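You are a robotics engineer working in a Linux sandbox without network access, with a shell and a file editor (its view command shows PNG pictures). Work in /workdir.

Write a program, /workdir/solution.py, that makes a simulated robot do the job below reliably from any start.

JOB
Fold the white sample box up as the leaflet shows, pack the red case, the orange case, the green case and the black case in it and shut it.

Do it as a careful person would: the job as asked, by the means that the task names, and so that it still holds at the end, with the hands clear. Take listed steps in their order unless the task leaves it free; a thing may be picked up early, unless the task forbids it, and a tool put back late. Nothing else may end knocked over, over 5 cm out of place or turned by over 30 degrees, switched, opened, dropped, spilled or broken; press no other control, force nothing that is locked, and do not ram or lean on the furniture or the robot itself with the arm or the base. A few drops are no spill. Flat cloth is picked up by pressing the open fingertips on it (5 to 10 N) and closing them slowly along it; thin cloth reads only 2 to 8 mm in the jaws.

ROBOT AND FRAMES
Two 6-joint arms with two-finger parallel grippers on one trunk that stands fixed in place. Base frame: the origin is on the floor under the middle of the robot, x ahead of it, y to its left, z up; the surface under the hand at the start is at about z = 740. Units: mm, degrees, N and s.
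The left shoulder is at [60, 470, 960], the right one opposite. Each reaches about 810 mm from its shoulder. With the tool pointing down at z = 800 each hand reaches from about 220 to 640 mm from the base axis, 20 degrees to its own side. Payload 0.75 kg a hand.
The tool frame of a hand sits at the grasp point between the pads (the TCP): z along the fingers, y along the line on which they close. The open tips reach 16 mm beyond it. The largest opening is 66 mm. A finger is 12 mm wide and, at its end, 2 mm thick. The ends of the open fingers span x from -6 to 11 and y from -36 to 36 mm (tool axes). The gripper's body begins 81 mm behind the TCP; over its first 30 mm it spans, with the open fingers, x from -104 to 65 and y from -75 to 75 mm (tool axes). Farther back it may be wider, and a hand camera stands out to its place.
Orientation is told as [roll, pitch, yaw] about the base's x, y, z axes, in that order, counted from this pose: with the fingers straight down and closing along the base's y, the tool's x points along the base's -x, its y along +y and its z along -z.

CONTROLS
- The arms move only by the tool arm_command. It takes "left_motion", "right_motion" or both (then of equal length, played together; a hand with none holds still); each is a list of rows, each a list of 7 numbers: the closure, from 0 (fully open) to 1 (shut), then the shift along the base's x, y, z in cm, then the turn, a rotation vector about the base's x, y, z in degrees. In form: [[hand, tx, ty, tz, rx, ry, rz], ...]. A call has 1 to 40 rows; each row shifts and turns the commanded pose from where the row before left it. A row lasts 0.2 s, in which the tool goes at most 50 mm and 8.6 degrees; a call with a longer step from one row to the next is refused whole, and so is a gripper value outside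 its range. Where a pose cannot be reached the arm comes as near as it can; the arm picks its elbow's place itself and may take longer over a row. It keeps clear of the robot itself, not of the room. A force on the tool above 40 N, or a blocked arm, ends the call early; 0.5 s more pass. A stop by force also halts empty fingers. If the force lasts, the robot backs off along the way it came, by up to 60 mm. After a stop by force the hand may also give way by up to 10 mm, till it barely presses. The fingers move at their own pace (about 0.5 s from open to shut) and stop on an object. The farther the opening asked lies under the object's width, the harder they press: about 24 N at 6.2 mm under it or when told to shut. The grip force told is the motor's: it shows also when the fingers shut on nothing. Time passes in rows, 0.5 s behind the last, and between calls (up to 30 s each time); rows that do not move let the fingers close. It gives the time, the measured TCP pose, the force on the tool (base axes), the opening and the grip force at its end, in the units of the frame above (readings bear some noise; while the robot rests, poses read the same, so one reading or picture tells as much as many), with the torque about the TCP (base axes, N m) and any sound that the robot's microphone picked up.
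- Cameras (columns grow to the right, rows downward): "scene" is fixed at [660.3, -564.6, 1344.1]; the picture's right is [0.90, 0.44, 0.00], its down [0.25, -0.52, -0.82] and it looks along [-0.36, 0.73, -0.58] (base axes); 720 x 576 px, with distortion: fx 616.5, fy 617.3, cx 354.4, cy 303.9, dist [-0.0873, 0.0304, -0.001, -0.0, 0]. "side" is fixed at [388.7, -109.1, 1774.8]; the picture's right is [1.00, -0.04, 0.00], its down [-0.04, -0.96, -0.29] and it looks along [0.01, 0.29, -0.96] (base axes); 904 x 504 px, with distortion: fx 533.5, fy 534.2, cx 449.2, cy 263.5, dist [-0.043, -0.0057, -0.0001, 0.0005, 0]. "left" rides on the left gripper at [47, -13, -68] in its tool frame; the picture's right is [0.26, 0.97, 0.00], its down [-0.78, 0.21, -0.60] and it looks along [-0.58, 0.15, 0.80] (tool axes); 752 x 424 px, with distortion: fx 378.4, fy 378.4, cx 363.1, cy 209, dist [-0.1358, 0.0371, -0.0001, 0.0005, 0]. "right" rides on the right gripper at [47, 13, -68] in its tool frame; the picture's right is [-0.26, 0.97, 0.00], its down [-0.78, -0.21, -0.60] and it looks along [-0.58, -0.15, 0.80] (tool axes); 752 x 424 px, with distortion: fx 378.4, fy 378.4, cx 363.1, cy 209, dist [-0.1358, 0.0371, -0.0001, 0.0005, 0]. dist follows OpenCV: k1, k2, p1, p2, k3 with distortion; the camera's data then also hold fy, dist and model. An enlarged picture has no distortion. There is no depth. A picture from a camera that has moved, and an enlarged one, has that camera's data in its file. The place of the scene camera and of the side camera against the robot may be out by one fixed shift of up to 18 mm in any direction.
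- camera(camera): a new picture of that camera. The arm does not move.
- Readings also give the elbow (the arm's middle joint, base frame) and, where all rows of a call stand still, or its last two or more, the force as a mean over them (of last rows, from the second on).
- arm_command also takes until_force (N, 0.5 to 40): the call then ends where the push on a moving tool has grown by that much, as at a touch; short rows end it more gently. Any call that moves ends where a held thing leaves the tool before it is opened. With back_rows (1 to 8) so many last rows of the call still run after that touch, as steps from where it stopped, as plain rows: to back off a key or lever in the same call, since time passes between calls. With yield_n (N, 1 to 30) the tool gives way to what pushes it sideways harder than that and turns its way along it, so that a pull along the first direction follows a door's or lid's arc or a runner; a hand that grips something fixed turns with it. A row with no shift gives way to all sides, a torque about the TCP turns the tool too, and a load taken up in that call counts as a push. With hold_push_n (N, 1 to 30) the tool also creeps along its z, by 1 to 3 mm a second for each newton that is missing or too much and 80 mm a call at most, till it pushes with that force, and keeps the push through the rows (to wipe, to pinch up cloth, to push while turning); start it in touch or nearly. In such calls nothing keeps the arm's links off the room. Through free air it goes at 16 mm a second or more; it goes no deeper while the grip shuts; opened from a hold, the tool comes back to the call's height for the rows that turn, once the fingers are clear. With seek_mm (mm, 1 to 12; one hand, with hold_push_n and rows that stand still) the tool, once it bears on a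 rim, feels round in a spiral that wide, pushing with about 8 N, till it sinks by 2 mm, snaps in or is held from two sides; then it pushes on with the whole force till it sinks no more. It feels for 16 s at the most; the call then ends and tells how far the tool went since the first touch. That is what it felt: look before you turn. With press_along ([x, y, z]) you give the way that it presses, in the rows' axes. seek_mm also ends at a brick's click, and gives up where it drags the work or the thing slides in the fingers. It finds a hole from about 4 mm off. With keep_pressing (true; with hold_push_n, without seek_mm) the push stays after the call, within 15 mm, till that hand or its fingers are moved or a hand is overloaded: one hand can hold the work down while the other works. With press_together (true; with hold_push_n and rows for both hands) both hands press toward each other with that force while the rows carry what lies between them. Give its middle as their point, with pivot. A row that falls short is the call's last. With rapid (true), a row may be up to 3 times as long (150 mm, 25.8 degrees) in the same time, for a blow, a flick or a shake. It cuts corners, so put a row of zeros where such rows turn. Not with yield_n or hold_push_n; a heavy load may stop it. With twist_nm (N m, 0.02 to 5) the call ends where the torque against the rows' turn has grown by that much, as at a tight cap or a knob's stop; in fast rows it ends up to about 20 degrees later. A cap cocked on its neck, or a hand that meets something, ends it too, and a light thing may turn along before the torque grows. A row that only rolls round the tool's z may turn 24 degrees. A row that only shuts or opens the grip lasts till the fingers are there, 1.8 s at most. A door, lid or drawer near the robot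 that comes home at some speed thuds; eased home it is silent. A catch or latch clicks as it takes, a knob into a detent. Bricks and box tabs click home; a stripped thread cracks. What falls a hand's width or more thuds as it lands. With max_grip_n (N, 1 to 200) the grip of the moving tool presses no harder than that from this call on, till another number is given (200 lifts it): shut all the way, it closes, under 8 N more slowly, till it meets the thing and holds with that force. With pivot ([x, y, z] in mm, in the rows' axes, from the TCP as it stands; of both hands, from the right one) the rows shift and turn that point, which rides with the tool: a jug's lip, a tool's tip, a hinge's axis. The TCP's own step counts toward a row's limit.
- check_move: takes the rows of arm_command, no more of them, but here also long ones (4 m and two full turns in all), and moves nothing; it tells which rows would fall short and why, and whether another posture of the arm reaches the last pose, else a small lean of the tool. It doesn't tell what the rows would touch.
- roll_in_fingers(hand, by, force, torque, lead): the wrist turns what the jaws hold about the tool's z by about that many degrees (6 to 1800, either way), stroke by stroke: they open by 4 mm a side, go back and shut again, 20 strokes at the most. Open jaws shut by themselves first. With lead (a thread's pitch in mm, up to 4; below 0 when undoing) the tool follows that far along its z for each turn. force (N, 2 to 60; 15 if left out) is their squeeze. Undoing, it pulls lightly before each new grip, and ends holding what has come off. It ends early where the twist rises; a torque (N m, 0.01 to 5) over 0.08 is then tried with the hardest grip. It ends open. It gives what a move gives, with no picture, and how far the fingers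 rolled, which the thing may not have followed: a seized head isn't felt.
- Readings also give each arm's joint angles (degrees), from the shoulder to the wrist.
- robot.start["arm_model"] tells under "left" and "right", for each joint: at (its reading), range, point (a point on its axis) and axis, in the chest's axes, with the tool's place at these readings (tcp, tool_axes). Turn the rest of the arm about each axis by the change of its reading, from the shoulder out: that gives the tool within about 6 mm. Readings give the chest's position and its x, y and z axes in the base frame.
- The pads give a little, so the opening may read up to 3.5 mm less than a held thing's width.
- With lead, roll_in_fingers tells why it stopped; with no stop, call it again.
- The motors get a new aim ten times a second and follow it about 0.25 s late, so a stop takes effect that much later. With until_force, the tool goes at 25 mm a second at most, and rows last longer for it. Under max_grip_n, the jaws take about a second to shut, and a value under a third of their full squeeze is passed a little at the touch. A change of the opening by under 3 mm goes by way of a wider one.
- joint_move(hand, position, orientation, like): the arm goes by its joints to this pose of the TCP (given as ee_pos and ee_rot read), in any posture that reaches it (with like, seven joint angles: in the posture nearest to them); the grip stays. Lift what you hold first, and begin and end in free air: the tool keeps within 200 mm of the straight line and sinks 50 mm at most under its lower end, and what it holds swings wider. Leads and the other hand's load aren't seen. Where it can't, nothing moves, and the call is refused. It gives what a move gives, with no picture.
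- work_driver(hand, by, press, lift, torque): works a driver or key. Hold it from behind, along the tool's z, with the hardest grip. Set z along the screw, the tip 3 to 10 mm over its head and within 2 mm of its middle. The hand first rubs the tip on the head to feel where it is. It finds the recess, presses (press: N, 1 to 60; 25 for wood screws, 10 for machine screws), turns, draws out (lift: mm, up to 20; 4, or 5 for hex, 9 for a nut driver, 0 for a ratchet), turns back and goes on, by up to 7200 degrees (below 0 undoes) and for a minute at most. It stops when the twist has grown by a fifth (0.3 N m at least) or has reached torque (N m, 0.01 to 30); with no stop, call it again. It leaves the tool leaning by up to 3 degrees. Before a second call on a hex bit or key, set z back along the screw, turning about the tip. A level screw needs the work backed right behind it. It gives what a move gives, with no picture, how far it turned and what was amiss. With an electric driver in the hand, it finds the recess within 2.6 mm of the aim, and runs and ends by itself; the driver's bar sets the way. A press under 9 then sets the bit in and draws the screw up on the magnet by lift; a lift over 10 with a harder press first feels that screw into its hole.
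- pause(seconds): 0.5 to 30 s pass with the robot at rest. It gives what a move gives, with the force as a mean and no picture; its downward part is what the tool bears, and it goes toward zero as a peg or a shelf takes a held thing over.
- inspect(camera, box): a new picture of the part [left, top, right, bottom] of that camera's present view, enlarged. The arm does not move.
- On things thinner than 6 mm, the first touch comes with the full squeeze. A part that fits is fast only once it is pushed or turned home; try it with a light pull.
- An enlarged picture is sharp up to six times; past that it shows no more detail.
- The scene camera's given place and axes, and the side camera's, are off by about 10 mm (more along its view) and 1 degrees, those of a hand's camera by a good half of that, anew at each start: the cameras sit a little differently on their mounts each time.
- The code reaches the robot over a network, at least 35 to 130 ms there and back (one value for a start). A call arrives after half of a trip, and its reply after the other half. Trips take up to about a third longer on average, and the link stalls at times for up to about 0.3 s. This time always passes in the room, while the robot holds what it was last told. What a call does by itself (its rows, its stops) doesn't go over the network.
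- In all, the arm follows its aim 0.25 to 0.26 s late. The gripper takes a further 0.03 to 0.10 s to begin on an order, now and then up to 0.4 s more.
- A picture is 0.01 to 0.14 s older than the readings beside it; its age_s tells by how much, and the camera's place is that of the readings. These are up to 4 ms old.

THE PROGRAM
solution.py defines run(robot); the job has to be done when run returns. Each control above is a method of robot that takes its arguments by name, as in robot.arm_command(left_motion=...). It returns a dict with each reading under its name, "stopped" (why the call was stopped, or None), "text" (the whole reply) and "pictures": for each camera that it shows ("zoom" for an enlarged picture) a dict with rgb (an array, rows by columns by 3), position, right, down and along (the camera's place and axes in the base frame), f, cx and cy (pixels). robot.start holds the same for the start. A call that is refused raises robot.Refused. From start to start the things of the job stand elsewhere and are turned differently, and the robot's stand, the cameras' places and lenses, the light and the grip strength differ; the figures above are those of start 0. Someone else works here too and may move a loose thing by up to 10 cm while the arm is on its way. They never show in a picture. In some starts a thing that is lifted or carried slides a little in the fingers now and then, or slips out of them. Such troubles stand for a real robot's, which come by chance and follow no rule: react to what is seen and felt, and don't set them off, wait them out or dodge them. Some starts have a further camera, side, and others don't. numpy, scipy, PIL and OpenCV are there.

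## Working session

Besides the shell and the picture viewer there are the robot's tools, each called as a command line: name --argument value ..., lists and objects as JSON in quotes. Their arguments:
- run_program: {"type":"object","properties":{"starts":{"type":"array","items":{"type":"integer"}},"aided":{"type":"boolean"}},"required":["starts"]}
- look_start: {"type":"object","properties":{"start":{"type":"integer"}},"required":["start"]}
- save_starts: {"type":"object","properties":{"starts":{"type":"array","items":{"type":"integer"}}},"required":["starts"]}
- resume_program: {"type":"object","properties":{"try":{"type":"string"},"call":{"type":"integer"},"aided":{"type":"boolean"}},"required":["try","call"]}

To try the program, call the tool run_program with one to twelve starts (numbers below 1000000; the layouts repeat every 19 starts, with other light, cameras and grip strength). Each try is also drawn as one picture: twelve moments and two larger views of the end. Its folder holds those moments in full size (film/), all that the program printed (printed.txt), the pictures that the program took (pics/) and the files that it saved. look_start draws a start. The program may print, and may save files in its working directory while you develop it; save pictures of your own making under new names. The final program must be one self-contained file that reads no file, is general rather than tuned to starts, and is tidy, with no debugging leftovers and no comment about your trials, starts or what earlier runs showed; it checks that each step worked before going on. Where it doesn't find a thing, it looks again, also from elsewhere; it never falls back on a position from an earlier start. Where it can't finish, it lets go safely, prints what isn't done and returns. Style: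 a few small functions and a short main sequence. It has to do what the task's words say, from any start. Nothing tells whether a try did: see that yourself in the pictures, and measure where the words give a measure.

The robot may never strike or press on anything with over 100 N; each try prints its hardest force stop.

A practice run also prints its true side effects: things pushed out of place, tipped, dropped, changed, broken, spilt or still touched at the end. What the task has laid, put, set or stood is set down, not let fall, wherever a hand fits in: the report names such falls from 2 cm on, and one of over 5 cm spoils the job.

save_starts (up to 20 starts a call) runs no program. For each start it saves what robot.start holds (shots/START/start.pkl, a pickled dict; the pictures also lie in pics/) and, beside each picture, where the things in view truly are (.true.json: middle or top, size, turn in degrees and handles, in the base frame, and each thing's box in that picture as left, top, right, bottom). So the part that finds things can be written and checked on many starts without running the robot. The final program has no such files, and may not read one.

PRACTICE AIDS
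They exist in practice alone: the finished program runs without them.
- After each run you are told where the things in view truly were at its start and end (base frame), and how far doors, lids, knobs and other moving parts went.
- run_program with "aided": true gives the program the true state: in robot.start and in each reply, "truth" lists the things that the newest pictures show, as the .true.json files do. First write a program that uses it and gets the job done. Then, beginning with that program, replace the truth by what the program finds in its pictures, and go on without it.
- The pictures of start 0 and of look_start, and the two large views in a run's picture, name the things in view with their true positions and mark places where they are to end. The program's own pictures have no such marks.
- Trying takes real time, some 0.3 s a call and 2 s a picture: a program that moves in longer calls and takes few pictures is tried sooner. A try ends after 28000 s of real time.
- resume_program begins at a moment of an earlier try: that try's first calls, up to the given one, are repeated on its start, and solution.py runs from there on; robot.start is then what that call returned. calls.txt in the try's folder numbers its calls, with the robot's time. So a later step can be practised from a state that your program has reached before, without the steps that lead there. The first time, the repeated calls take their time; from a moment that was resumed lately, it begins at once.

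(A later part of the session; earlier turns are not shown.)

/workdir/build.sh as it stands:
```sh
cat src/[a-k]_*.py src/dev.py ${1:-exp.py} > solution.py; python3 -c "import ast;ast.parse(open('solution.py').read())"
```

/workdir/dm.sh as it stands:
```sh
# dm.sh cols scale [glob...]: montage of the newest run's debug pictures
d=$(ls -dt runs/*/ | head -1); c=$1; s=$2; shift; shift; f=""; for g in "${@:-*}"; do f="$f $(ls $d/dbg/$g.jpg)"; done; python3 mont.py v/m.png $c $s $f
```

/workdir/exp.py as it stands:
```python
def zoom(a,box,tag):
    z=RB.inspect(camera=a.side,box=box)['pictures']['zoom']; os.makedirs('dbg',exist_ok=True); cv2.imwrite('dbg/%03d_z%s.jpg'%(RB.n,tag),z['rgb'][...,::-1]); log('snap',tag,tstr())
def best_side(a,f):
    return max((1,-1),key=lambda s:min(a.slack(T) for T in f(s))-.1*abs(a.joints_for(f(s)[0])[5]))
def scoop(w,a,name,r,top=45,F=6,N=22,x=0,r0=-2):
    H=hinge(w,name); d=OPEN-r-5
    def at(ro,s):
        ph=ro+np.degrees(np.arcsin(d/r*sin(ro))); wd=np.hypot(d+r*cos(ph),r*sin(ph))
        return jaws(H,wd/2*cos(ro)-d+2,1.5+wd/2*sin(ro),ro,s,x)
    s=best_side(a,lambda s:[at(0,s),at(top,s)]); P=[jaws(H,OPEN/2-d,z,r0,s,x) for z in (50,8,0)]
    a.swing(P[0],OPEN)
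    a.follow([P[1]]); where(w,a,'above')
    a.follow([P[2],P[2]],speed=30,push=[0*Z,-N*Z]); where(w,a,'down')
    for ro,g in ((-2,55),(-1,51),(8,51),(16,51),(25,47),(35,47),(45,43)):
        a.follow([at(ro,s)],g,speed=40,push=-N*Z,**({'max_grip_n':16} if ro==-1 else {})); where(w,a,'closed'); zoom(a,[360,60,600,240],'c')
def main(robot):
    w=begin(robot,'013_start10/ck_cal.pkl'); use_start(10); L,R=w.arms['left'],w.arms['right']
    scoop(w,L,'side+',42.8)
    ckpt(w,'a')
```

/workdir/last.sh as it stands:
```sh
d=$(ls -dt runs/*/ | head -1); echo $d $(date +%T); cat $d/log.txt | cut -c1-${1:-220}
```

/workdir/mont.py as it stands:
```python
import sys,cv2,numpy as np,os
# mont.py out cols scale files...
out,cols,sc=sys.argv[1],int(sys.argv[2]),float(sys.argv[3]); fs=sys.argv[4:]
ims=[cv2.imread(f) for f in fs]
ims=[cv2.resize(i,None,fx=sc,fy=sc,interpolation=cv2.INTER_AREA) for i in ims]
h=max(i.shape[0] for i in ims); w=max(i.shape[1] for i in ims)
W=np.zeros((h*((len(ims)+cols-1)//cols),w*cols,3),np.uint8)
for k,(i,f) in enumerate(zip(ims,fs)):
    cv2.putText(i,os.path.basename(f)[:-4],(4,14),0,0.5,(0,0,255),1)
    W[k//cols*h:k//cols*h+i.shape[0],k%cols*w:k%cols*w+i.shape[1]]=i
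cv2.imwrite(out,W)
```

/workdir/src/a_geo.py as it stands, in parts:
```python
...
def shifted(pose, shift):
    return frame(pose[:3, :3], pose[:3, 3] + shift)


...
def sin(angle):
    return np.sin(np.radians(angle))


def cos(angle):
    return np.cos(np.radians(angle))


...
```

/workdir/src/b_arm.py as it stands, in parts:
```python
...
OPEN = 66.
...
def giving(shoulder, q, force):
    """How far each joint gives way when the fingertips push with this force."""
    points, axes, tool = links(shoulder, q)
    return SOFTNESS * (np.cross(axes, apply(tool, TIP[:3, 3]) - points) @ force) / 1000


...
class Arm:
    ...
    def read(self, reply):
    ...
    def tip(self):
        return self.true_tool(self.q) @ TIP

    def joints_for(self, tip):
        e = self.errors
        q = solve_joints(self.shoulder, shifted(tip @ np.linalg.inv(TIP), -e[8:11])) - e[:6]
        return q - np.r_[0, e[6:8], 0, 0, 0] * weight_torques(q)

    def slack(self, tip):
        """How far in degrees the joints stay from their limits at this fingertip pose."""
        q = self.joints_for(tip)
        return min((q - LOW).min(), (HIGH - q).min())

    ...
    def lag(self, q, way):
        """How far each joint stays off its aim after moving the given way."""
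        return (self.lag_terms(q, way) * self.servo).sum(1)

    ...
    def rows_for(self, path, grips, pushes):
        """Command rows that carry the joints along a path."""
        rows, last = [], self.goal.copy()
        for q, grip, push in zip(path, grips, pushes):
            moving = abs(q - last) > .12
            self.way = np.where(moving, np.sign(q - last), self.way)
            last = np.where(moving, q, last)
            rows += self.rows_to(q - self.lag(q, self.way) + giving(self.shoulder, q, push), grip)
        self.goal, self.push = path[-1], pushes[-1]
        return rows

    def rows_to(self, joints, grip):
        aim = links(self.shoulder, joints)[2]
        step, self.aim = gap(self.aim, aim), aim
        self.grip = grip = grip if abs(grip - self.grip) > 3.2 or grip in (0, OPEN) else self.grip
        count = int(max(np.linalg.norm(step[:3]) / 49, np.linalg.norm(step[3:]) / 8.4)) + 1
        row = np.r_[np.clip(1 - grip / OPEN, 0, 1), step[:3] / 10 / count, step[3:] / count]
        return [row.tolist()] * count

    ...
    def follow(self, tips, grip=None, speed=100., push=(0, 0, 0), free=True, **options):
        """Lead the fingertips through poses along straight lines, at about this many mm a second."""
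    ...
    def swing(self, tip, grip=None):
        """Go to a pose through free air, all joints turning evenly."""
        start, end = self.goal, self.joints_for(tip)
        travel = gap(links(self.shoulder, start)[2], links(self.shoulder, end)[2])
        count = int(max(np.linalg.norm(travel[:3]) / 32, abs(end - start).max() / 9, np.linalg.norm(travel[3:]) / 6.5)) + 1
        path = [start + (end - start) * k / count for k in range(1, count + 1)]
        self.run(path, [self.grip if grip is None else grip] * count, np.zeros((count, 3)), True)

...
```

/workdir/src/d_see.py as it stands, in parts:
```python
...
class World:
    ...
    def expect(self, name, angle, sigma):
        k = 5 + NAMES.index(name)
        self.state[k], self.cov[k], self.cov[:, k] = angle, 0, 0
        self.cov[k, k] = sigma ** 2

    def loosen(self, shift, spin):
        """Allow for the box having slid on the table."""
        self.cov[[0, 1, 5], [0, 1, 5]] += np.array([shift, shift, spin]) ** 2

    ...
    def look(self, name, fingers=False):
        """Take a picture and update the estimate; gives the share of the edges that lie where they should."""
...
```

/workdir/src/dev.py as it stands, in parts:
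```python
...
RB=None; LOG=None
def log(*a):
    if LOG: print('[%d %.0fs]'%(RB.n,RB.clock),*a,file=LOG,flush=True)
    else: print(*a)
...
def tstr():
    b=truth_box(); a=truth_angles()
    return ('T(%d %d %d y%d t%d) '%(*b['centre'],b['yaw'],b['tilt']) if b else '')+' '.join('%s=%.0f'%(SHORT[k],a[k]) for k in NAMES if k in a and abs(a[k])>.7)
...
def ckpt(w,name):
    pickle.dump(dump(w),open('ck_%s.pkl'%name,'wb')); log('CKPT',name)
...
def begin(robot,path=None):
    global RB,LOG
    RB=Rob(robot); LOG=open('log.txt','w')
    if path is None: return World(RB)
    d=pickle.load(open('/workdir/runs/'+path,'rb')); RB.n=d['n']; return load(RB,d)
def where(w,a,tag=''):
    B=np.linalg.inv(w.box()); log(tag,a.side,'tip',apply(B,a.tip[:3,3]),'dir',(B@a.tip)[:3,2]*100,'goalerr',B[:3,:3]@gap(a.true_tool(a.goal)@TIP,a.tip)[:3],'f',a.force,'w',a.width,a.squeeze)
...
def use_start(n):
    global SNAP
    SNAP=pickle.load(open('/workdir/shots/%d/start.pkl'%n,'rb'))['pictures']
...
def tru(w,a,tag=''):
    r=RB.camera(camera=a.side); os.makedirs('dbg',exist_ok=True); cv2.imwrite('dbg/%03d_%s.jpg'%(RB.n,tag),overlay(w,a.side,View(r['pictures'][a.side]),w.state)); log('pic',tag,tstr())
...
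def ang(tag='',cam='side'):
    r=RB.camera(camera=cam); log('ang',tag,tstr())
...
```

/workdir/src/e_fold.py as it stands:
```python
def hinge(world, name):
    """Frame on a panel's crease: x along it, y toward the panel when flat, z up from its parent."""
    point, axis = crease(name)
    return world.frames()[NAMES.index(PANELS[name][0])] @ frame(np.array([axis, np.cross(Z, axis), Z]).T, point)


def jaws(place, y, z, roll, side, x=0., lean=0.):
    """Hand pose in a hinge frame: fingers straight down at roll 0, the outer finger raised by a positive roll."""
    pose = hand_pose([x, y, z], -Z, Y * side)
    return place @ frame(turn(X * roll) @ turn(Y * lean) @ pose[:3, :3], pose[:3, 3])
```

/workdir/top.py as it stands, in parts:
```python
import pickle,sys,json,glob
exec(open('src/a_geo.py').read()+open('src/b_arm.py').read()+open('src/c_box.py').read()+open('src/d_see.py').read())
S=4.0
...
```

```bash
cd /workdir && python3 - <<'EOF'
s=open('src/b_arm.py').read()
s=s.replace("""            last = np.where(moving, q, last)
            rows += self.rows_to(q - self.lag(q, self.way) + giving(self.shoulder, q, push), grip)
""","""            last, give = np.where(moving, q, last), giving(self.shoulder, q, push)
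            self.way[1:3] = np.where(abs(give) > .15, np.sign(give), self.way)[1:3]
            rows += self.rows_to(q - self.lag(q, self.way) + give, grip)
""")
open('src/b_arm.py','w').write(s)
s=open('exp.py').read()
s=s.replace("N=22","N=20").replace("'max_grip_n':16","'max_grip_n':12").replace("(8,51),(16,51),(25,47),(35,47),(45,43))","(8,51),(16,47),(25,47),(35,43),(45,39))")
s=s.replace("def main","""    T=at(45,s); a.follow([T,shifted(T,Z*15),shifted(T,Z*50)],[OPEN]*3,speed=80,free=False,max_grip_n=200); tru(w,a,'off')
def main""")
open('exp.py','w').write(s)
EOF
sh build.sh
```

```text
(no output)
```

resume_program --try "013_start10" --call 8 --aided true

```text
start 10: the program ran to its end; ended at 38 s after 19 calls; force stops 0; side effects: none; picture: runs/020_start10/film.png
truly, at the start (base frame, mm): white sample box middle [362.0, 224.0, 741.0], turned 41.0 degrees; case middle [480.0, -24.0, 748.0], turned -53.0 degrees; white sample box inside top [361.0, 225.0, 743.0], turned 41.0 degrees; case middle [525.0, -98.0, 748.0], turned -70.0 degrees; case middle [630.0, -169.0, 748.0], turned 17.0 degrees; case middle [606.0, 70.0, 748.0], turned 88.0 degrees; white sample box right side middle [444.0, 295.0, 741.0], turned to 0.0 degrees (shut 90.0, open 0.0); white sample box right front ear middle [505.0, 225.0, 741.0], turned to -0.0 degrees (shut 90.0, open 0.0); white sample box right back ear middle [385.0, 363.0, 741.0], turned to 0.0 degrees (shut 90.0, open 0.0); white sample box front wall middle [422.0, 155.0, 741.0], turned to -0.0 degrees (shut 90.0, open 0.0); white sample box wall top middle [438.0, 137.0, 741.0], turned to -0.0 degrees (shut 90.0, open 0.0); box leaflet middle [622.0, 428.0, 873.0], turned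 -49.0 degrees; white sample box back wall middle [303.0, 293.0, 741.0], turned to -0.0 degrees (shut 90.0, open 0.0); white sample box inner wall middle [454.0, 118.0, 741.0], turned to 0.0 degrees (shut 90.0, open 0.0); white sample box right lid wing middle [319.0, 424.0, 741.0], turned to 0.0 degrees (shut 90.0, open 0.0); white sample box left side middle [281.0, 153.0, 741.0], turned to 0.0 degrees (shut 90.0, open 0.0)
truly, at the end (base frame, mm): white sample box middle [366.0, 226.0, 741.0], turned 41.0 degrees; case middle [480.0, -24.0, 748.0], turned -53.0 degrees; white sample box inside top [365.0, 227.0, 743.0], turned 41.0 degrees; case middle [525.0, -98.0, 748.0], turned -70.0 degrees; case middle [630.0, -169.0, 748.0], turned 17.0 degrees; case middle [606.0, 70.0, 748.0], turned 88.0 degrees; white sample box right side middle [447.0, 297.0, 742.0], turned to 0.5 degrees (shut 90.0, open 0.0); white sample box right front ear middle [508.0, 227.0, 742.0], turned to 0.0 degrees (shut 90.0, open 0.0); white sample box front wall middle [426.0, 157.0, 742.0], turned to 0.2 degrees (shut 90.0, open 0.0); white sample box back wall middle [306.0, 294.0, 742.0], turned to 0.0 degrees (shut 90.0, open 0.0); white sample box wall top middle [442.0, 139.0, 742.0], turned to -0.0 degrees (shut 90.0, open 0.0); white sample box inner wall middle [458.0, 120.0, 742.0], turned to -0.0 degrees (shut 90.0, open 0.0); white sample box right lid wing middle [322.0, 425.0, 742.0], turned to 0.1 degrees (shut 90.0, open 0.0); white sample box left side middle [284.0, 154.0, 742.0], turned to 0.1 degrees (shut 90.0, open 0.0); white sample box lid middle [250.0, 358.0, 742.0], turned to -0.0 degrees (shut 90.0, open 0.0); white sample box left front ear middle [346.0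, 85.0, 742.0], turned to 0.1 degrees (shut 90.0, open 0.0)
truly, parts that move: white sample box right side turns from 90 (shut) to 0 (open) degrees: 0 at the start, 0 to 15.2 on the way, 0.5 at the end; white sample box right front ear turns from 90 (shut) to 0 (open) degrees: -0 at the start, -0 to -0 on the way, 0 at the end; white sample box right back ear turns from 90 (shut) to 0 (open) degrees: 0 at the start, 0 to 0.2 on the way, 0.2 at the end; white sample box front wall turns from 90 (shut) to 0 (open) degrees: -0 at the start, -0 to 0.2 on the way, 0.2 at the end; white sample box wall top turns from 90 (shut) to 0 (open) degrees: -0 at the start, -0 to -0 on the way, -0 at the end; white sample box back wall turns from 90 (shut) to 0 (open) degrees: -0 at the start, -0 to 0.2 on the way, 0 at the end; white sample box inner wall turns from 90 (shut) to 0 (open) degrees: 0 at the start, 0 to 0 on the way, -0 at the end; white sample box right lid wing turns from 90 (shut) to 0 (open) degrees: 0 at the start, 0 to 0.1 on the way, 0.1 at the end
```

```bash
cd /workdir && sh last.sh; bash dm.sh 4 0.35
```

```text
runs/020_start10/ 17:39:06
[10 18s] above left tip [103.7  -0.4   9.3] dir [  -2.8   -0.3 -100. ] goalerr [ 2.4 -0.4  1.3] f [ 3.4 -1.7  5. ] w 65.9 0.1
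[11 20s] down left tip [102.2   1.9  -0.4] dir [ -4.    0.4 -99.9] goalerr [ 0.9  1.9 -0.4] f [ 4.5 -1.5 23.9] w 65.9 0.0
[12 25s] closed left tip [100.5   1.8  -0.3] dir [ -4.2   0.2 -99.9] goalerr [-0.3  1.8 -0.7] f [ 3.8 -2.9 22.2] w 59.7 14.6
[13 25s] snap c T(364 224 741 y41 t0) 
[14 26s] closed left tip [100.5   1.7   0.1] dir [  -2.2    1.1 -100. ] goalerr [-0.3  1.7 -0.8] f [ 8.1 -0.8 24.3] w 59.7 13.9
[15 26s] snap c T(364 224 741 y41 t0) s+=2
[16 28s] closed left tip [100.1   1.6   5.2] dir [ 14.2   1.2 -99. ] goalerr [-0.2  1.6 -0.5] f [ 7.2 -1.8 26. ] w 58.8 12.3
[17 28s] snap c T(364 224 741 y41 t0) s+=15
[18 30s] closed left tip [95.3  1.4  7.5] dir [ 27.2   1.2 -96.2] goalerr [-3.8  1.4 -2.3] f [ 1.2 -3.2 23.2] w 46.6 0.0
[19 30s] snap c T(366 225 741 y41 t0) 
[20 32s] closed left tip [93.9  1.2 11.3] dir [ 41.2   0.8 -91.1] goalerr [-2.9  1.2 -2.6] f [ 0.2 -0.9 21.1] w 46.2 0.0
[21 32s] snap c T(366 225 741 y41 t0) 
[22 34s] closed left tip [90.4  1.5 13.7] dir [ 56.1   0.7 -82.8] goalerr [-3.   1.5 -4. ] f [ 2.3 -0.2 17.8] w 41.6 0.1
[23 34s] snap c T(367 226 741 y41 t0) 
[24 36s] closed left tip [87.2  2.5 15.2] dir [ 69.3   1.  -72.1] goalerr [-2.   2.5 -5.3] f [ 0.9  3.7 17.1] w 36.7 0.1
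[25 36s] snap c T(367 226 741 y41 t0) 
[27 38s] pic off T(366 226 741 y41 t0) 
[27 38s] CKPT a
```

```bash
cd /workdir && python3 - <<'EOF'
s=open('exp.py').read()
s=s.replace("N=20","N=16").replace("'max_grip_n':12","'max_grip_n':5").replace("(8,51),(16,47),(25,47),(35,43),(45,39))","(4,51),(8,47),(10,47),(12,47),(14,47),(17,47),(22,47))").replace("[360,60,600,240]","[410,110,530,200]").replace("T=at(45,s)","T=at(22,s)")
open('exp.py','w').write(s)
EOF
sh build.sh
```

```text
(no output)
```

resume_program --try "013_start10" --call 8 --aided true

```text
start 10: the program ran to its end; ended at 34 s after 23 calls; force stops 0; side effects: none; picture: runs/021_start10/film.png
truly, at the start (base frame, mm): white sample box middle [362.0, 224.0, 741.0], turned 41.0 degrees; case middle [480.0, -24.0, 748.0], turned -53.0 degrees; white sample box inside top [361.0, 225.0, 743.0], turned 41.0 degrees; case middle [525.0, -98.0, 748.0], turned -70.0 degrees; case middle [630.0, -169.0, 748.0], turned 17.0 degrees; case middle [606.0, 70.0, 748.0], turned 88.0 degrees; white sample box right side middle [444.0, 295.0, 741.0], turned to 0.0 degrees (shut 90.0, open 0.0); white sample box right front ear middle [505.0, 225.0, 741.0], turned to -0.0 degrees (shut 90.0, open 0.0); white sample box right back ear middle [385.0, 363.0, 741.0], turned to 0.0 degrees (shut 90.0, open 0.0); white sample box front wall middle [422.0, 155.0, 741.0], turned to -0.0 degrees (shut 90.0, open 0.0); white sample box wall top middle [438.0, 137.0, 741.0], turned to -0.0 degrees (shut 90.0, open 0.0); box leaflet middle [622.0, 428.0, 873.0], turned -49.0 degrees; white sample box back wall middle [303.0, 293.0, 741.0], turned to -0.0 degrees (shut 90.0, open 0.0);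 white sample box inner wall middle [454.0, 118.0, 741.0], turned to 0.0 degrees (shut 90.0, open 0.0); white sample box right lid wing middle [319.0, 424.0, 741.0], turned to 0.0 degrees (shut 90.0, open 0.0); white sample box left side middle [281.0, 153.0, 741.0], turned to 0.0 degrees (shut 90.0, open 0.0)
truly, at the end (base frame, mm): white sample box middle [361.0, 223.0, 741.0], turned 41.0 degrees; case middle [480.0, -24.0, 748.0], turned -53.0 degrees; white sample box inside top [360.0, 225.0, 743.0], turned 41.0 degrees; case middle [525.0, -98.0, 748.0], turned -70.0 degrees; case middle [630.0, -169.0, 748.0], turned 17.0 degrees; case middle [606.0, 70.0, 748.0], turned 88.0 degrees; white sample box right side middle [443.0, 294.0, 742.0], turned to 0.2 degrees (shut 90.0, open 0.0); white sample box right front ear middle [504.0, 224.0, 742.0], turned to 0.3 degrees (shut 90.0, open 0.0); white sample box right back ear middle [384.0, 362.0, 742.0], turned to 0.3 degrees (shut 90.0, open 0.0); white sample box front wall middle [421.0, 155.0, 742.0], turned to 0.2 degrees (shut 90.0, open 0.0); white sample box back wall middle [302.0, 292.0, 742.0], turned to 0.0 degrees (shut 90.0, open 0.0); white sample box wall top middle [437.0, 136.0, 742.0], turned to -0.0 degrees (shut 90.0, open 0.0); white sample box inner wall middle [453.0, 117.0, 742.0], turned to -0.0 degrees (shut 90.0, open 0.0); white sample box right lid wing middle [319.0, 423.0, 742.0], turned to 0.0 degrees (shut 90.0, open 0.0); white sample box left side middle [280.0, 153.0, 742.0], turned to 0.1 degrees (shut 90.0, open 0.0); white sample box lid middle [246.0, 357.0, 742.0], turned to -0.0 degrees (shut 90.0, open 0.0)
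truly, parts that move: white sample box right side turns from 90 (shut) to 0 (open) degrees: 0 at the start, 0 to 8.9 on the way, 0.2 at the end; white sample box right front ear turns from 90 (shut) to 0 (open) degrees: -0 at the start, -0 to 0.3 on the way, 0.3 at the end; white sample box right back ear turns from 90 (shut) to 0 (open) degrees: 0 at the start, 0 to 0.3 on the way, 0.3 at the end; white sample box front wall turns from 90 (shut) to 0 (open) degrees: -0 at the start, -0 to 0.2 on the way, 0.2 at the end; white sample box wall top turns from 90 (shut) to 0 (open) degrees: -0 at the start, -0 to -0 on the way, -0 at the end; white sample box back wall turns from 90 (shut) to 0 (open) degrees: -0 at the start, -0 to 0.3 on the way, 0 at the end; white sample box inner wall turns from 90 (shut) to 0 (open) degrees: 0 at the start, 0 to 0 on the way, -0 at the end; white sample box right lid wing turns from 90 (shut) to 0 (open) degrees: 0 at the start, 0 to 0 on the way, 0 at the end
```

```bash
cd /workdir && sh last.sh; bash dm.sh 4 0.45 '*z*'
```

```text
runs/021_start10/ 17:40:52
[10 18s] above left tip [103.7  -0.4   9.3] dir [  -2.8   -0.3 -100. ] goalerr [ 2.4 -0.4  1.3] f [ 3.4 -1.7  5. ] w 65.9 0.1
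[11 19s] down left tip [102.    1.9  -0.3] dir [ -4.    0.4 -99.9] goalerr [ 0.7  1.9 -0.3] f [-2.6  1.2 18.7] w 65.9 0.0
[12 21s] closed left tip [100.8   1.9  -0.3] dir [ -4.2   0.4 -99.9] goalerr [ 0.   1.9 -0.7] f [-0.6  0.  21.2] w 58.7 9.2
[13 21s] snap c T(364 224 741 y41 t0) 
[14 22s] closed left tip [100.6   1.9   0.5] dir [  -1.7    1.4 -100. ] goalerr [-0.2  1.9 -0.4] f [ 6.5 -1.3 21.3] w 58.7 5.8
[15 22s] snap c T(364 224 741 y41 t0) s+=2
[16 24s] closed left tip [100.8   1.5   2.9] dir [  6.8   1.4 -99.8] goalerr [ 0.1  1.5 -0.8] f [ 7.  -1.4 22.8] w 58.2 5.1
[17 24s] snap c T(364 224 741 y41 t0) s+=9
[18 26s] closed left tip [96.1  1.   4.2] dir [ 13.8   1.4 -99. ] goalerr [-4.3  1.  -1.5] f [ 1.7 -2.4 21.6] w 47.0 0.0
[19 26s] snap c T(365 225 741 y41 t0) 
[20 27s] closed left tip [95.9  0.8  4.9] dir [ 17.    1.6 -98.5] goalerr [-4.3  0.8 -1.8] f [ 0.8 -3.9 25.7] w 46.6 0.1
[21 27s] snap c T(365 224 741 y41 t0) 
[22 28s] closed left tip [95.9  1.1  5.9] dir [ 20.5   1.2 -97.9] goalerr [-3.9  1.1 -1.8] f [ 2.4 -3.5 22.4] w 46.4 0.1
[23 28s] snap c T(365 224 741 y41 t0) 
[24 29s] closed left tip [95.7  0.8  6.7] dir [ 23.7   1.4 -97.1] goalerr [-3.8  0.8 -2.1] f [ 2.8 -4.3 22. ] w 46.5 0.1
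[25 29s] snap c T(365 224 741 y41 t0) 
[26 30s] closed left tip [95.2  0.9  7.7] dir [ 28.5   1.3 -95.9] goalerr [-3.7  0.9 -2.5] f [-1.3 -0.6 22.2] w 46.4 0.0
[27 30s] snap c T(365 224 741 y41 t0) 
[28 32s] closed left tip [94.3  0.6 10. ] dir [ 36.9   0.9 -92.9] goalerr [-3.4  0.6 -2.6] f [ 0.1 -2.2 17.7] w 45.9 0.1
[29 32s] snap c T(365 224 741 y41 t0) 
[31 33s] pic off T(361 223 741 y41 t0) 
[31 33s] CKPT a
```

View /workdir/v/m.png

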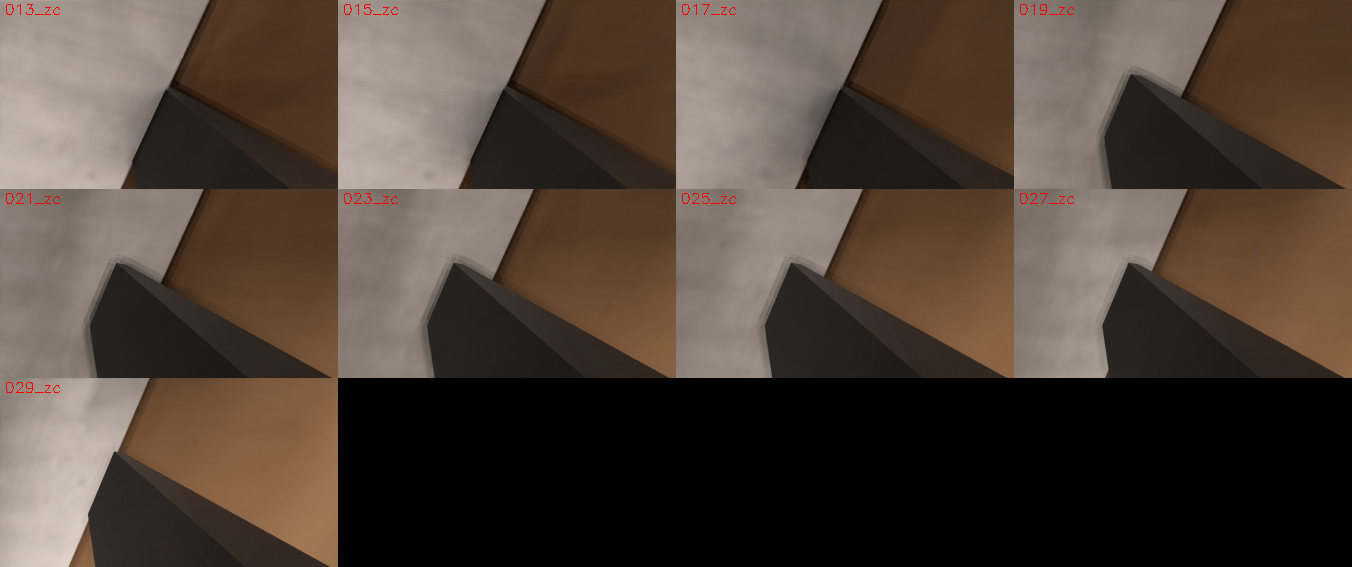

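```bash
cd /workdir && python3 - <<'EOF'
s=open('exp.py').read()
i=s.index("    for ro,g in"); j=s.index("    T=at(22,s)")
s=s[:i]+"""    for ro,g,N in ((-2,55,20),(5,51,26),(10,51,30),(15,47,30),(22,47,30),(32,43,30),(45,39,30)):
        a.follow([at(ro,s)],g,speed=60,push=-N*Z,**({'max_grip_n':15} if ro==5 else {})); where(w,a,'closed'); zoom(a,[410,110,530,200],'c')
"""+s[j:].replace("at(22,s)","at(45,s)")
open('exp.py','w').write(s)
EOF
sh build.sh
```

```text
(no output)
```

resume_program --try "013_start10" --call 8 --aided true

```text
start 10: the program ran to its end; ended at 31 s after 18 calls; force stops 1, the hardest at 43 N; side effects: sample box is still touched; picture: runs/022_start10/film.png
truly, at the start (base frame, mm): white sample box middle [362.0, 224.0, 741.0], turned 41.0 degrees; case middle [480.0, -24.0, 748.0], turned -53.0 degrees; white sample box inside top [361.0, 225.0, 743.0], turned 41.0 degrees; case middle [525.0, -98.0, 748.0], turned -70.0 degrees; case middle [630.0, -169.0, 748.0], turned 17.0 degrees; case middle [606.0, 70.0, 748.0], turned 88.0 degrees; white sample box right side middle [444.0, 295.0, 741.0], turned to 0.0 degrees (shut 90.0, open 0.0); white sample box right front ear middle [505.0, 225.0, 741.0], turned to -0.0 degrees (shut 90.0, open 0.0); white sample box right back ear middle [385.0, 363.0, 741.0], turned to 0.0 degrees (shut 90.0, open 0.0); white sample box front wall middle [422.0, 155.0, 741.0], turned to -0.0 degrees (shut 90.0, open 0.0); white sample box wall top middle [438.0, 137.0, 741.0], turned to -0.0 degrees (shut 90.0, open 0.0); box leaflet middle [622.0, 428.0, 873.0], turned -49.0 degrees; white sample box back wall middle [303.0, 293.0, 741.0], turned to -0.0 degrees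 (shut 90.0, open 0.0); white sample box inner wall middle [454.0, 118.0, 741.0], turned to 0.0 degrees (shut 90.0, open 0.0); white sample box right lid wing middle [319.0, 424.0, 741.0], turned to 0.0 degrees (shut 90.0, open 0.0); white sample box left side middle [281.0, 153.0, 741.0], turned to 0.0 degrees (shut 90.0, open 0.0)
truly, at the end (base frame, mm): white sample box middle [364.0, 227.0, 741.0], turned 41.0 degrees; case middle [480.0, -24.0, 748.0], turned -53.0 degrees; white sample box inside top [363.0, 228.0, 743.0], turned 41.0 degrees; case middle [525.0, -98.0, 748.0], turned -70.0 degrees; case middle [630.0, -169.0, 748.0], turned 17.0 degrees; case middle [606.0, 70.0, 748.0], turned 88.0 degrees; white sample box right side middle [445.0, 299.0, 742.0], turned to 0.3 degrees (shut 90.0, open 0.0); white sample box right front ear middle [506.0, 229.0, 742.0], turned to 0.0 degrees (shut 90.0, open 0.0); white sample box right back ear middle [385.0, 366.0, 742.0], turned to 0.2 degrees (shut 90.0, open 0.0); white sample box front wall middle [424.0, 159.0, 742.0], turned to 0.0 degrees (shut 90.0, open 0.0); white sample box back wall middle [304.0, 295.0, 742.0], turned to 0.1 degrees (shut 90.0, open 0.0); white sample box wall top middle [441.0, 140.0, 742.0], turned to 0.0 degrees (shut 90.0, open 0.0); white sample box inner wall middle [457.0, 122.0, 742.0], turned to -0.0 degrees (shut 90.0, open 0.0); white sample box left side middle [283.0, 156.0, 742.0], turned to 0.0 degrees (shut 90.0, open 0.0); white sample box right lid wing middle [319.0, 426.0, 742.0], turned to 0.0 degrees (shut 90.0, open 0.0); white sample box lid middle [248.0, 359.0, 742.0], turned to -0.1 degrees (shut 90.0, open 0.0)
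truly, parts that move: white sample box right side turns from 90 (shut) to 0 (open) degrees: 0 at the start, 0 to 10.5 on the way, 0.3 at the end; white sample box right front ear turns from 90 (shut) to 0 (open) degrees: -0 at the start, -0 to -0 on the way, 0 at the end; white sample box right back ear turns from 90 (shut) to 0 (open) degrees: 0 at the start, 0 to 0.2 on the way, 0.2 at the end; white sample box front wall turns from 90 (shut) to 0 (open) degrees: -0 at the start, -0 to -0 on the way, 0 at the end; white sample box wall top turns from 90 (shut) to 0 (open) degrees: -0 at the start, -0 to -0 on the way, 0 at the end; white sample box back wall turns from 90 (shut) to 0 (open) degrees: -0 at the start, -0 to 0.2 on the way, 0.1 at the end; white sample box inner wall turns from 90 (shut) to 0 (open) degrees: 0 at the start, 0 to 0 on the way, -0 at the end; white sample box right lid wing turns from 90 (shut) to 0 (open) degrees: 0 at the start, 0 to 0 on the way, 0 at the end
```

```bash
cd /workdir && sh last.sh; bash dm.sh 4 0.45 '*z*'
```

```text
runs/022_start10/ 17:43:09
[10 18s] above left tip [103.2  -0.8   9.9] dir [ -3.3  -0.2 -99.9] goalerr [ 1.9 -0.8  1.9] f [ 3.1 -1.5  4.3] w 65.9 0.0
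[11 19s] down left tip [102.8   0.   -0.3] dir [ -3.6  -0.5 -99.9] goalerr [ 1.5  0.  -0.3] f [ 4.5  0.  16.2] w 65.9 0.2
[12 21s] closed left tip [101.4   0.1  -0.1] dir [ -3.8  -0.7 -99.9] goalerr [ 0.6  0.1 -0.6] f [10.2 -4.4 24.1] w 58.7 11.7
[13 21s] snap c T(364 225 741 y41 t0) 
[14 22s] closed left tip [101.   -0.    3.5] dir [  8.5   0.4 -99.6] goalerr [ 0.3 -0.  -0.7] f [13.2 -3.5 26.9] w 58.2 12.9
[15 22s] snap c T(364 225 741 y41 t0) s+=10
[16 24s] closed left tip [98.7 -0.1  5.4] dir [ 16.9   0.3 -98.6] goalerr [-1.4 -0.1 -1.3] f [ 9.9 -2.7 29.6] w 53.7 0.1
[17 24s] snap c T(364 225 741 y41 t0) 
[18 25s] closed left tip [94.3 -0.   6.7] dir [ 24.4   0.5 -97. ] goalerr [-5.  -0.  -2.6] f [ 6.6 -5.3 31.7] w 45.5 0.1
[19 25s] snap c T(364 225 741 y41 t0) 
[20 26s] closed left tip [93.3  0.1  9.6] dir [ 35.8   0.3 -93.4] goalerr [-4.4  0.1 -3. ] f [ 3.8 -1.7 25.1] w 45.4 0.1
[21 26s] snap c T(364 225 741 y41 t0) 
[22 28s] closed left tip [89.8  0.6 12.3] dir [ 50.9   0.3 -86.1] goalerr [-4.7  0.6 -4.3] f [ 7.7 -1.3 23.4] w 41.1 0.1
[23 28s] snap c T(364 226 741 y41 t0) 
[24 30s] closed left tip [84.7  1.7 14.3] dir [ 68.2   1.1 -73.2] goalerr [-4.6  1.7 -6.1] f [-0.4  6.1 26.1] w 35.8 0.1
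[25 30s] snap c T(364 226 741 y41 t0) 
[26 31s]    !! stops so far: 1, the hardest at 43 N
stopped in row 2 (left hand): the force on the tool passed its limit at 43 N (the readings are from after the stop); the commanded pose is now the measured one
[26 31s] Traceback (most recent call last):
  File "solution.py", line 656, in run
    try: main(robot)
         ~~~~^^^^^^^
  File "solution.py", line 702, in main
    scoop(w,L,'side+',42.8)
    ~~~~~^^^^^^^^^^^^^^^^^^
  File "solution.py", line 699, in scoop
    T=at(45,s); a.follow([T,shifted(T,Z*15),shifted(T,Z*50)],[OPEN]*3,speed=80,free=False,max_grip_n=200); tru(w,a,'off')
                ~~~~~~~~^^^^^^^^^^^^^^^^^^^^^^^^^^^^^^^^^^^^^^^^^^^^^^^^^^^^^^^^^^^^^^^^^^^^^^^^^^^^^^^^^
  File "solution.py", line 242, in follow
    return self.run(path, grips, pushes, free and not np.any(pushes), **options)
           ~~~~~~~~^^^^^^^^^^^^^^^^^^^^^^^^^^^^^^^^^^^^^^^^^^^^^^^^^^^^^^^^^^^^^
  File "solution.py", line 248, in run
    reply = self.send(self.rows_for(path, grips, pushes), **options)
  File "solution.py", line 225, in send
    raise Failed(f"the {self.side} arm was stopped: {reply['stopped']}")
<run_path>.Failed: the left arm was stopped: stopped in row 2 (left hand): the force on the tool passed its limit at 43 N (the readings are from after the stop); the commanded pose is now the measured one
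```

```bash
cd /workdir && python3 - <<'EOF'
s=open('exp.py').read()
i=s.index("    for ro,g,N in"); j=s.index("    T=at(45,s)")
s=s[:i]+"""    for ro,g,N in ((-2,55,18),(8,55,20),(12,55,22),(16,55,22),(22,51.5,22),(32,51.5,22),(45,48,22)):
        a.follow([at(ro,s)],g,speed=60,push=-N*Z); where(w,a,'closed'); zoom(a,[410,110,530,200],'c')
    T=at(45,s); a.follow([T,shifted(T,Z*15),shifted(T,Z*50)],[a.grip,OPEN,OPEN],speed=80,free=False); tru(w,a,'off')
"""+s[s.index("def main"):]
open('exp.py','w').write(s)
EOF
sh build.sh
```

```text
(no output)
```

resume_program --try "013_start10" --call 8 --aided true

```text
start 10: the program ran to its end; ended at 32 s after 19 calls; force stops 0; side effects: none; picture: runs/023_start10/film.png
truly, at the start (base frame, mm): white sample box middle [362.0, 224.0, 741.0], turned 41.0 degrees; case middle [480.0, -24.0, 748.0], turned -53.0 degrees; white sample box inside top [361.0, 225.0, 743.0], turned 41.0 degrees; case middle [525.0, -98.0, 748.0], turned -70.0 degrees; case middle [630.0, -169.0, 748.0], turned 17.0 degrees; case middle [606.0, 70.0, 748.0], turned 88.0 degrees; white sample box right side middle [444.0, 295.0, 741.0], turned to 0.0 degrees (shut 90.0, open 0.0); white sample box right front ear middle [505.0, 225.0, 741.0], turned to -0.0 degrees (shut 90.0, open 0.0); white sample box right back ear middle [385.0, 363.0, 741.0], turned to 0.0 degrees (shut 90.0, open 0.0); white sample box front wall middle [422.0, 155.0, 741.0], turned to -0.0 degrees (shut 90.0, open 0.0); white sample box wall top middle [438.0, 137.0, 741.0], turned to -0.0 degrees (shut 90.0, open 0.0); box leaflet middle [622.0, 428.0, 873.0], turned -49.0 degrees; white sample box back wall middle [303.0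, 293.0, 741.0], turned to -0.0 degrees (shut 90.0, open 0.0); white sample box inner wall middle [454.0, 118.0, 741.0], turned to 0.0 degrees (shut 90.0, open 0.0); white sample box right lid wing middle [319.0, 424.0, 741.0], turned to 0.0 degrees (shut 90.0, open 0.0); white sample box left side middle [281.0, 153.0, 741.0], turned to 0.0 degrees (shut 90.0, open 0.0)
truly, at the end (base frame, mm): white sample box middle [363.0, 224.0, 741.0], turned 41.0 degrees; case middle [480.0, -24.0, 748.0], turned -53.0 degrees; white sample box inside top [362.0, 225.0, 743.0], turned 41.0 degrees; case middle [525.0, -98.0, 748.0], turned -70.0 degrees; case middle [630.0, -169.0, 748.0], turned 17.0 degrees; case middle [606.0, 70.0, 748.0], turned 88.0 degrees; white sample box right side middle [445.0, 295.0, 745.0], turned to 8.6 degrees (shut 90.0, open 0.0); white sample box right front ear middle [506.0, 225.0, 745.0], turned to 0.0 degrees (shut 90.0, open 0.0); white sample box front wall middle [423.0, 155.0, 742.0], turned to 0.1 degrees (shut 90.0, open 0.0); white sample box back wall middle [304.0, 292.0, 742.0], turned to 0.1 degrees (shut 90.0, open 0.0); white sample box wall top middle [439.0, 137.0, 742.0], turned to -0.0 degrees (shut 90.0, open 0.0); white sample box inner wall middle [455.0, 118.0, 742.0], turned to -0.0 degrees (shut 90.0, open 0.0); white sample box right lid wing middle [320.0, 423.0, 742.0], turned to 0.0 degrees (shut 90.0, open 0.0); white sample box left side middle [282.0, 153.0, 742.0], turned to 0.0 degrees (shut 90.0, open 0.0); white sample box lid middle [248.0, 357.0, 742.0], turned to -0.1 degrees (shut 90.0, open 0.0); white sample box left back ear middle [223.0, 221.0, 742.0], turned to 0.1 degrees (shut 90.0, open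 0.0)
truly, parts that move: white sample box right side turns from 90 (shut) to 0 (open) degrees: 0 at the start, 0 to 25.3 on the way, 8.6 at the end; white sample box right front ear turns from 90 (shut) to 0 (open) degrees: -0 at the start, -0 to -0 on the way, 0 at the end; white sample box right back ear turns from 90 (shut) to 0 (open) degrees: 0 at the start, 0 to 0.3 on the way, 0.3 at the end; white sample box front wall turns from 90 (shut) to 0 (open) degrees: -0 at the start, -0 to 0.1 on the way, 0.1 at the end; white sample box wall top turns from 90 (shut) to 0 (open) degrees: -0 at the start, -0 to -0 on the way, -0 at the end; white sample box back wall turns from 90 (shut) to 0 (open) degrees: -0 at the start, -0 to 0.3 on the way, 0.1 at the end; white sample box inner wall turns from 90 (shut) to 0 (open) degrees: 0 at the start, 0 to 0 on the way, -0 at the end; white sample box right lid wing turns from 90 (shut) to 0 (open) degrees: 0 at the start, 0 to 0 on the way, 0 at the end
```

```bash
cd /workdir && sh last.sh; bash dm.sh 4 0.45 '*z*'
```

```text
runs/023_start10/ 17:44:52
[10 18s] above left tip [103.7  -0.4   9.3] dir [  -2.8   -0.3 -100. ] goalerr [ 2.4 -0.4  1.3] f [ 3.4 -1.7  5. ] w 65.9 0.1
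[11 19s] down left tip [102.    1.9  -0.3] dir [ -4.    0.4 -99.9] goalerr [ 0.7  1.9 -0.3] f [-2.6  1.2 18.7] w 65.9 0.0
[12 21s] closed left tip [100.8   1.8  -0.4] dir [ -4.3   0.4 -99.9] goalerr [ 0.1  1.8 -0.8] f [ 6.7 -3.3 23.2] w 58.7 9.2
[13 21s] snap c T(364 224 741 y41 t0) 
[14 22s] closed left tip [100.    1.8   5.1] dir [ 13.7   1.2 -99.1] goalerr [-0.4  1.8 -0.6] f [ 8.  -2.5 24.1] w 57.8 7.3
[15 22s] snap c T(364 224 741 y41 t0) s+=15
[16 24s] closed left tip [99.7  1.8  6.9] dir [ 20.3   1.1 -97.9] goalerr [-0.1  1.8 -0.9] f [ 7.1 -1.4 27.2] w 57.4 5.6
[17 24s] snap c T(364 224 741 y41 t0) s+=20
[18 25s] closed left tip [98.9  1.5  9. ] dir [ 27.    1.2 -96.3] goalerr [-0.3  1.5 -0.8] f [ 3.2  1.  26.6] w 56.6 4.3
[19 25s] snap c T(364 224 741 y41 t0) s+=25
[20 26s] closed left tip [96.5  1.2 10.9] dir [ 37.    1.3 -92.9] goalerr [-1.2  1.2 -1.7] f [ 4.   0.1 22. ] w 50.2 0.2
[21 26s] snap c T(364 224 741 y41 t0) s+=9
[22 28s] closed left tip [94.5  1.4 14.7] dir [ 51.9   0.8 -85.5] goalerr [-0.   1.4 -1.9] f [ 4.1  0.2 22.7] w 49.7 0.0
[23 28s] snap c T(364 224 741 y41 t0) s+=9
[24 30s] closed left tip [89.2  1.6 17.9] dir [ 69.    0.8 -72.3] goalerr [-0.1  1.6 -2.6] f [ 1.7  4.6 23.6] w 44.8 0.1
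[25 30s] snap c T(364 224 741 y41 t0) s+=9
[27 32s] pic off T(363 224 741 y41 t0) s+=9
[27 32s] CKPT a
```

```bash
cd /workdir && python3 - <<'EOF'
s=open('exp.py').read()
s=s.replace("((-2,55,18),(8,55,20),(12,55,22),(16,55,22),(22,51.5,22),(32,51.5,22),(45,48,22))","((-2,50,22),(2,50,22),(8,50,22),(12,50,22),(16,50,22),(22,50,22),(32,50,22),(45,50,22))")
open('exp.py','w').write(s)
EOF
sh build.sh
```

```text
(no output)
```

resume_program --try "013_start10" --call 8 --aided true

```text
start 10: the program ran to its end; ended at 33 s after 21 calls; force stops 0; side effects: none; picture: runs/024_start10/film.png
truly, at the start (base frame, mm): white sample box middle [362.0, 224.0, 741.0], turned 41.0 degrees; case middle [480.0, -24.0, 748.0], turned -53.0 degrees; white sample box inside top [361.0, 225.0, 743.0], turned 41.0 degrees; case middle [525.0, -98.0, 748.0], turned -70.0 degrees; case middle [630.0, -169.0, 748.0], turned 17.0 degrees; case middle [606.0, 70.0, 748.0], turned 88.0 degrees; white sample box right side middle [444.0, 295.0, 741.0], turned to 0.0 degrees (shut 90.0, open 0.0); white sample box right front ear middle [505.0, 225.0, 741.0], turned to -0.0 degrees (shut 90.0, open 0.0); white sample box right back ear middle [385.0, 363.0, 741.0], turned to 0.0 degrees (shut 90.0, open 0.0); white sample box front wall middle [422.0, 155.0, 741.0], turned to -0.0 degrees (shut 90.0, open 0.0); white sample box wall top middle [438.0, 137.0, 741.0], turned to -0.0 degrees (shut 90.0, open 0.0); box leaflet middle [622.0, 428.0, 873.0], turned -49.0 degrees; white sample box back wall middle [303.0, 293.0, 741.0], turned to -0.0 degrees (shut 90.0, open 0.0); white sample box inner wall middle [454.0, 118.0, 741.0], turned to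 0.0 degrees (shut 90.0, open 0.0); white sample box right lid wing middle [319.0, 424.0, 741.0], turned to 0.0 degrees (shut 90.0, open 0.0); white sample box left side middle [281.0, 153.0, 741.0], turned to 0.0 degrees (shut 90.0, open 0.0)
truly, at the end (base frame, mm): white sample box middle [363.0, 224.0, 741.0], turned 41.0 degrees; case middle [480.0, -24.0, 748.0], turned -53.0 degrees; white sample box inside top [362.0, 225.0, 743.0], turned 41.0 degrees; case middle [525.0, -98.0, 748.0], turned -70.0 degrees; case middle [630.0, -169.0, 748.0], turned 17.0 degrees; case middle [606.0, 70.0, 748.0], turned 88.0 degrees; white sample box right side middle [443.0, 294.0, 749.0], turned to 20.9 degrees (shut 90.0, open 0.0); white sample box right front ear middle [504.0, 224.0, 749.0], turned to -0.0 degrees (shut 90.0, open 0.0); white sample box front wall middle [422.0, 155.0, 742.0], turned to 0.3 degrees (shut 90.0, open 0.0); white sample box back wall middle [303.0, 292.0, 742.0], turned to 0.1 degrees (shut 90.0, open 0.0); white sample box wall top middle [439.0, 136.0, 742.0], turned to 0.0 degrees (shut 90.0, open 0.0); white sample box inner wall middle [455.0, 118.0, 742.0], turned to -0.0 degrees (shut 90.0, open 0.0); white sample box right lid wing middle [319.0, 423.0, 742.0], turned to 0.0 degrees (shut 90.0, open 0.0); white sample box left side middle [281.0, 153.0, 742.0], turned to 0.1 degrees (shut 90.0, open 0.0); white sample box lid middle [247.0, 357.0, 742.0], turned to -0.1 degrees (shut 90.0, open 0.0); white sample box left front ear middle [342.0, 83.0, 742.0], turned to 0.0 degrees (shut 90.0, open 0.0)
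truly, parts that move: white sample box right side turns from 90 (shut) to 0 (open) degrees: 0 at the start, 0 to 45.4 on the way, 20.9 at the end; white sample box right front ear turns from 90 (shut) to 0 (open) degrees: -0 at the start, -0 to -0 on the way, -0 at the end; white sample box right back ear turns from 90 (shut) to 0 (open) degrees: 0 at the start, 0 to 0.3 on the way, 0.3 at the end; white sample box front wall turns from 90 (shut) to 0 (open) degrees: -0 at the start, -0 to 0.3 on the way, 0.3 at the end; white sample box wall top turns from 90 (shut) to 0 (open) degrees: -0 at the start, -0 to -0 on the way, 0 at the end; white sample box back wall turns from 90 (shut) to 0 (open) degrees: -0 at the start, -0 to 0.2 on the way, 0.1 at the end; white sample box inner wall turns from 90 (shut) to 0 (open) degrees: 0 at the start, 0 to 0 on the way, -0 at the end; white sample box right lid wing turns from 90 (shut) to 0 (open) degrees: 0 at the start, 0 to 0 on the way, 0 at the end
```

```bash
cd /workdir && sh last.sh; bash dm.sh 4 0.45 '*z*'
```

```text
runs/024_start10/ 17:46:53
[10 18s] above left tip [103.7  -0.4   9.3] dir [  -2.8   -0.3 -100. ] goalerr [ 2.4 -0.4  1.3] f [ 3.4 -1.7  5. ] w 65.9 0.1
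[11 19s] down left tip [102.    1.9  -0.3] dir [ -4.    0.4 -99.9] goalerr [ 0.7  1.9 -0.3] f [-2.6  1.2 18.7] w 65.9 0.0
[12 21s] closed left tip [101.4   2.2  -0.2] dir [ -4.    0.2 -99.9] goalerr [ 0.6  2.2 -0.6] f [10.2 -4.5 24. ] w 55.4 17.3
[13 21s] snap c T(363 224 741 y41 t0) s+=1
[14 22s] closed left tip [101.1   2.2   2. ] dir [  3.6   1.2 -99.9] goalerr [ 0.3  2.2 -0.6] f [ 9.  -1.8 25.9] w 55.5 17.4
[15 22s] snap c T(363 224 741 y41 t0) s+=7
[16 23s] closed left tip [100.8   2.1   4.8] dir [ 13.9   1.2 -99. ] goalerr [ 0.4  2.1 -0.9] f [ 8.2 -1.2 26.9] w 55.0 15.4
[17 23s] snap c T(363 224 741 y41 t0) s+=15
[18 24s] closed left tip [100.3   2.    6.8] dir [ 20.3   1.3 -97.9] goalerr [ 0.4  2.  -1. ] f [ 7.7 -2.  27.8] w 54.3 14.6
[19 24s] snap c T(363 224 741 y41 t0) s+=20
[20 26s] closed left tip [99.7  1.8  8.5] dir [ 27.3   1.2 -96.2] goalerr [ 0.5  1.8 -1.3] f [ 5.2 -0.8 29.2] w 53.9 13.5
[21 26s] snap c T(363 224 741 y41 t0) s+=25
[22 27s] closed left tip [98.5  1.7 11.5] dir [ 37.2   1.  -92.8] goalerr [ 0.8  1.7 -1.1] f [ 4.1  1.6 21.7] w 52.9 9.5
[23 27s] snap c T(363 224 741 y41 t0) s+=33
[24 28s] closed left tip [95.9  1.6 15.4] dir [ 52.3   0.9 -85.2] goalerr [ 1.4  1.6 -1.3] f [ 3.8  2.6 23.3] w 50.7 3.5
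[25 28s] snap c T(363 224 741 y41 t0) s+=45
[26 31s] closed left tip [90.7  2.6 18.7] dir [ 69.9   1.4 -71.5] goalerr [ 1.4  2.6 -1.8] f [ 1.7  8.6 23.2] w 46.9 0.0
[27 31s] snap c T(363 224 741 y41 t0) s+=21
[29 33s] pic off T(363 224 741 y41 t0) s+=21
[29 33s] CKPT a
```

```bash
cd /workdir && cat >> src/dev.py <<'EOF'
def zoom(a,box,tag):
    z=RB.inspect(camera=a.side,box=box)['pictures']['zoom']; os.makedirs('dbg',exist_ok=True); cv2.imwrite('dbg/%03d_z%s.jpg'%(RB.n,tag),z['rgb'][...,::-1]); log('snap',tag,tstr())
def best_side(a,f):
    return max((1,-1),key=lambda s:min(a.slack(T) for T in f(s))-.1*abs(a.joints_for(f(s)[0])[5]))
def cur_side(a,H):
    return 1 if a.tip[:3,1]@H[:3,1]>0 else -1
EOF
cat > exp.py <<'EOF'
def main(robot):
    w=begin(robot,'024_start10/ck_a.pkl'); use_start(10); a=w.arms['left']
    name='side+'; w.loosen(3,1); w.expect(name,20,8); H=hinge(w,name); s=cur_side(a,H)
    a.swing(jaws(H,20,60,-10,s),34); w.look('left'); H=hinge(w,name)
    a.swing(jaws(H,45,30,-46,s),34); a.follow([jaws(H,42,15,-46,s),jaws(H,14,14,-46,s)],speed=50); where(w,a); tru(w,a,'in')
    arc=lambda f,r=19: jaws(H,r*cos(f),r*sin(f),f-90,s)
    a.follow([arc(46)],0,push=-3*Z); where(w,a); tru(w,a,'pinched')
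    f0=46
    for f in (70,90,110,125,138):
        a.follow([arc(g) for g in np.linspace(f0,f,5)[1:]],0,speed=120,push=-5*Z); where(w,a); ang('held %d'%f)
        f0=f-30 if f<100 else f-40
        a.follow([arc(g) for g in np.linspace(f,f0,5)[1:]],0,speed=120,push=-3*Z); a.follow([arc(f0)],30,free=False); ang('free'); tru(w,a,'free')
        a.follow([arc(f0)],0,push=-3*Z)
    a.follow([arc(f0)],30,free=False); a.follow([arc(f0,70)]); ang('end')
    ckpt(w,'a')
EOF
sh build.sh
```

```text
(no output)
```

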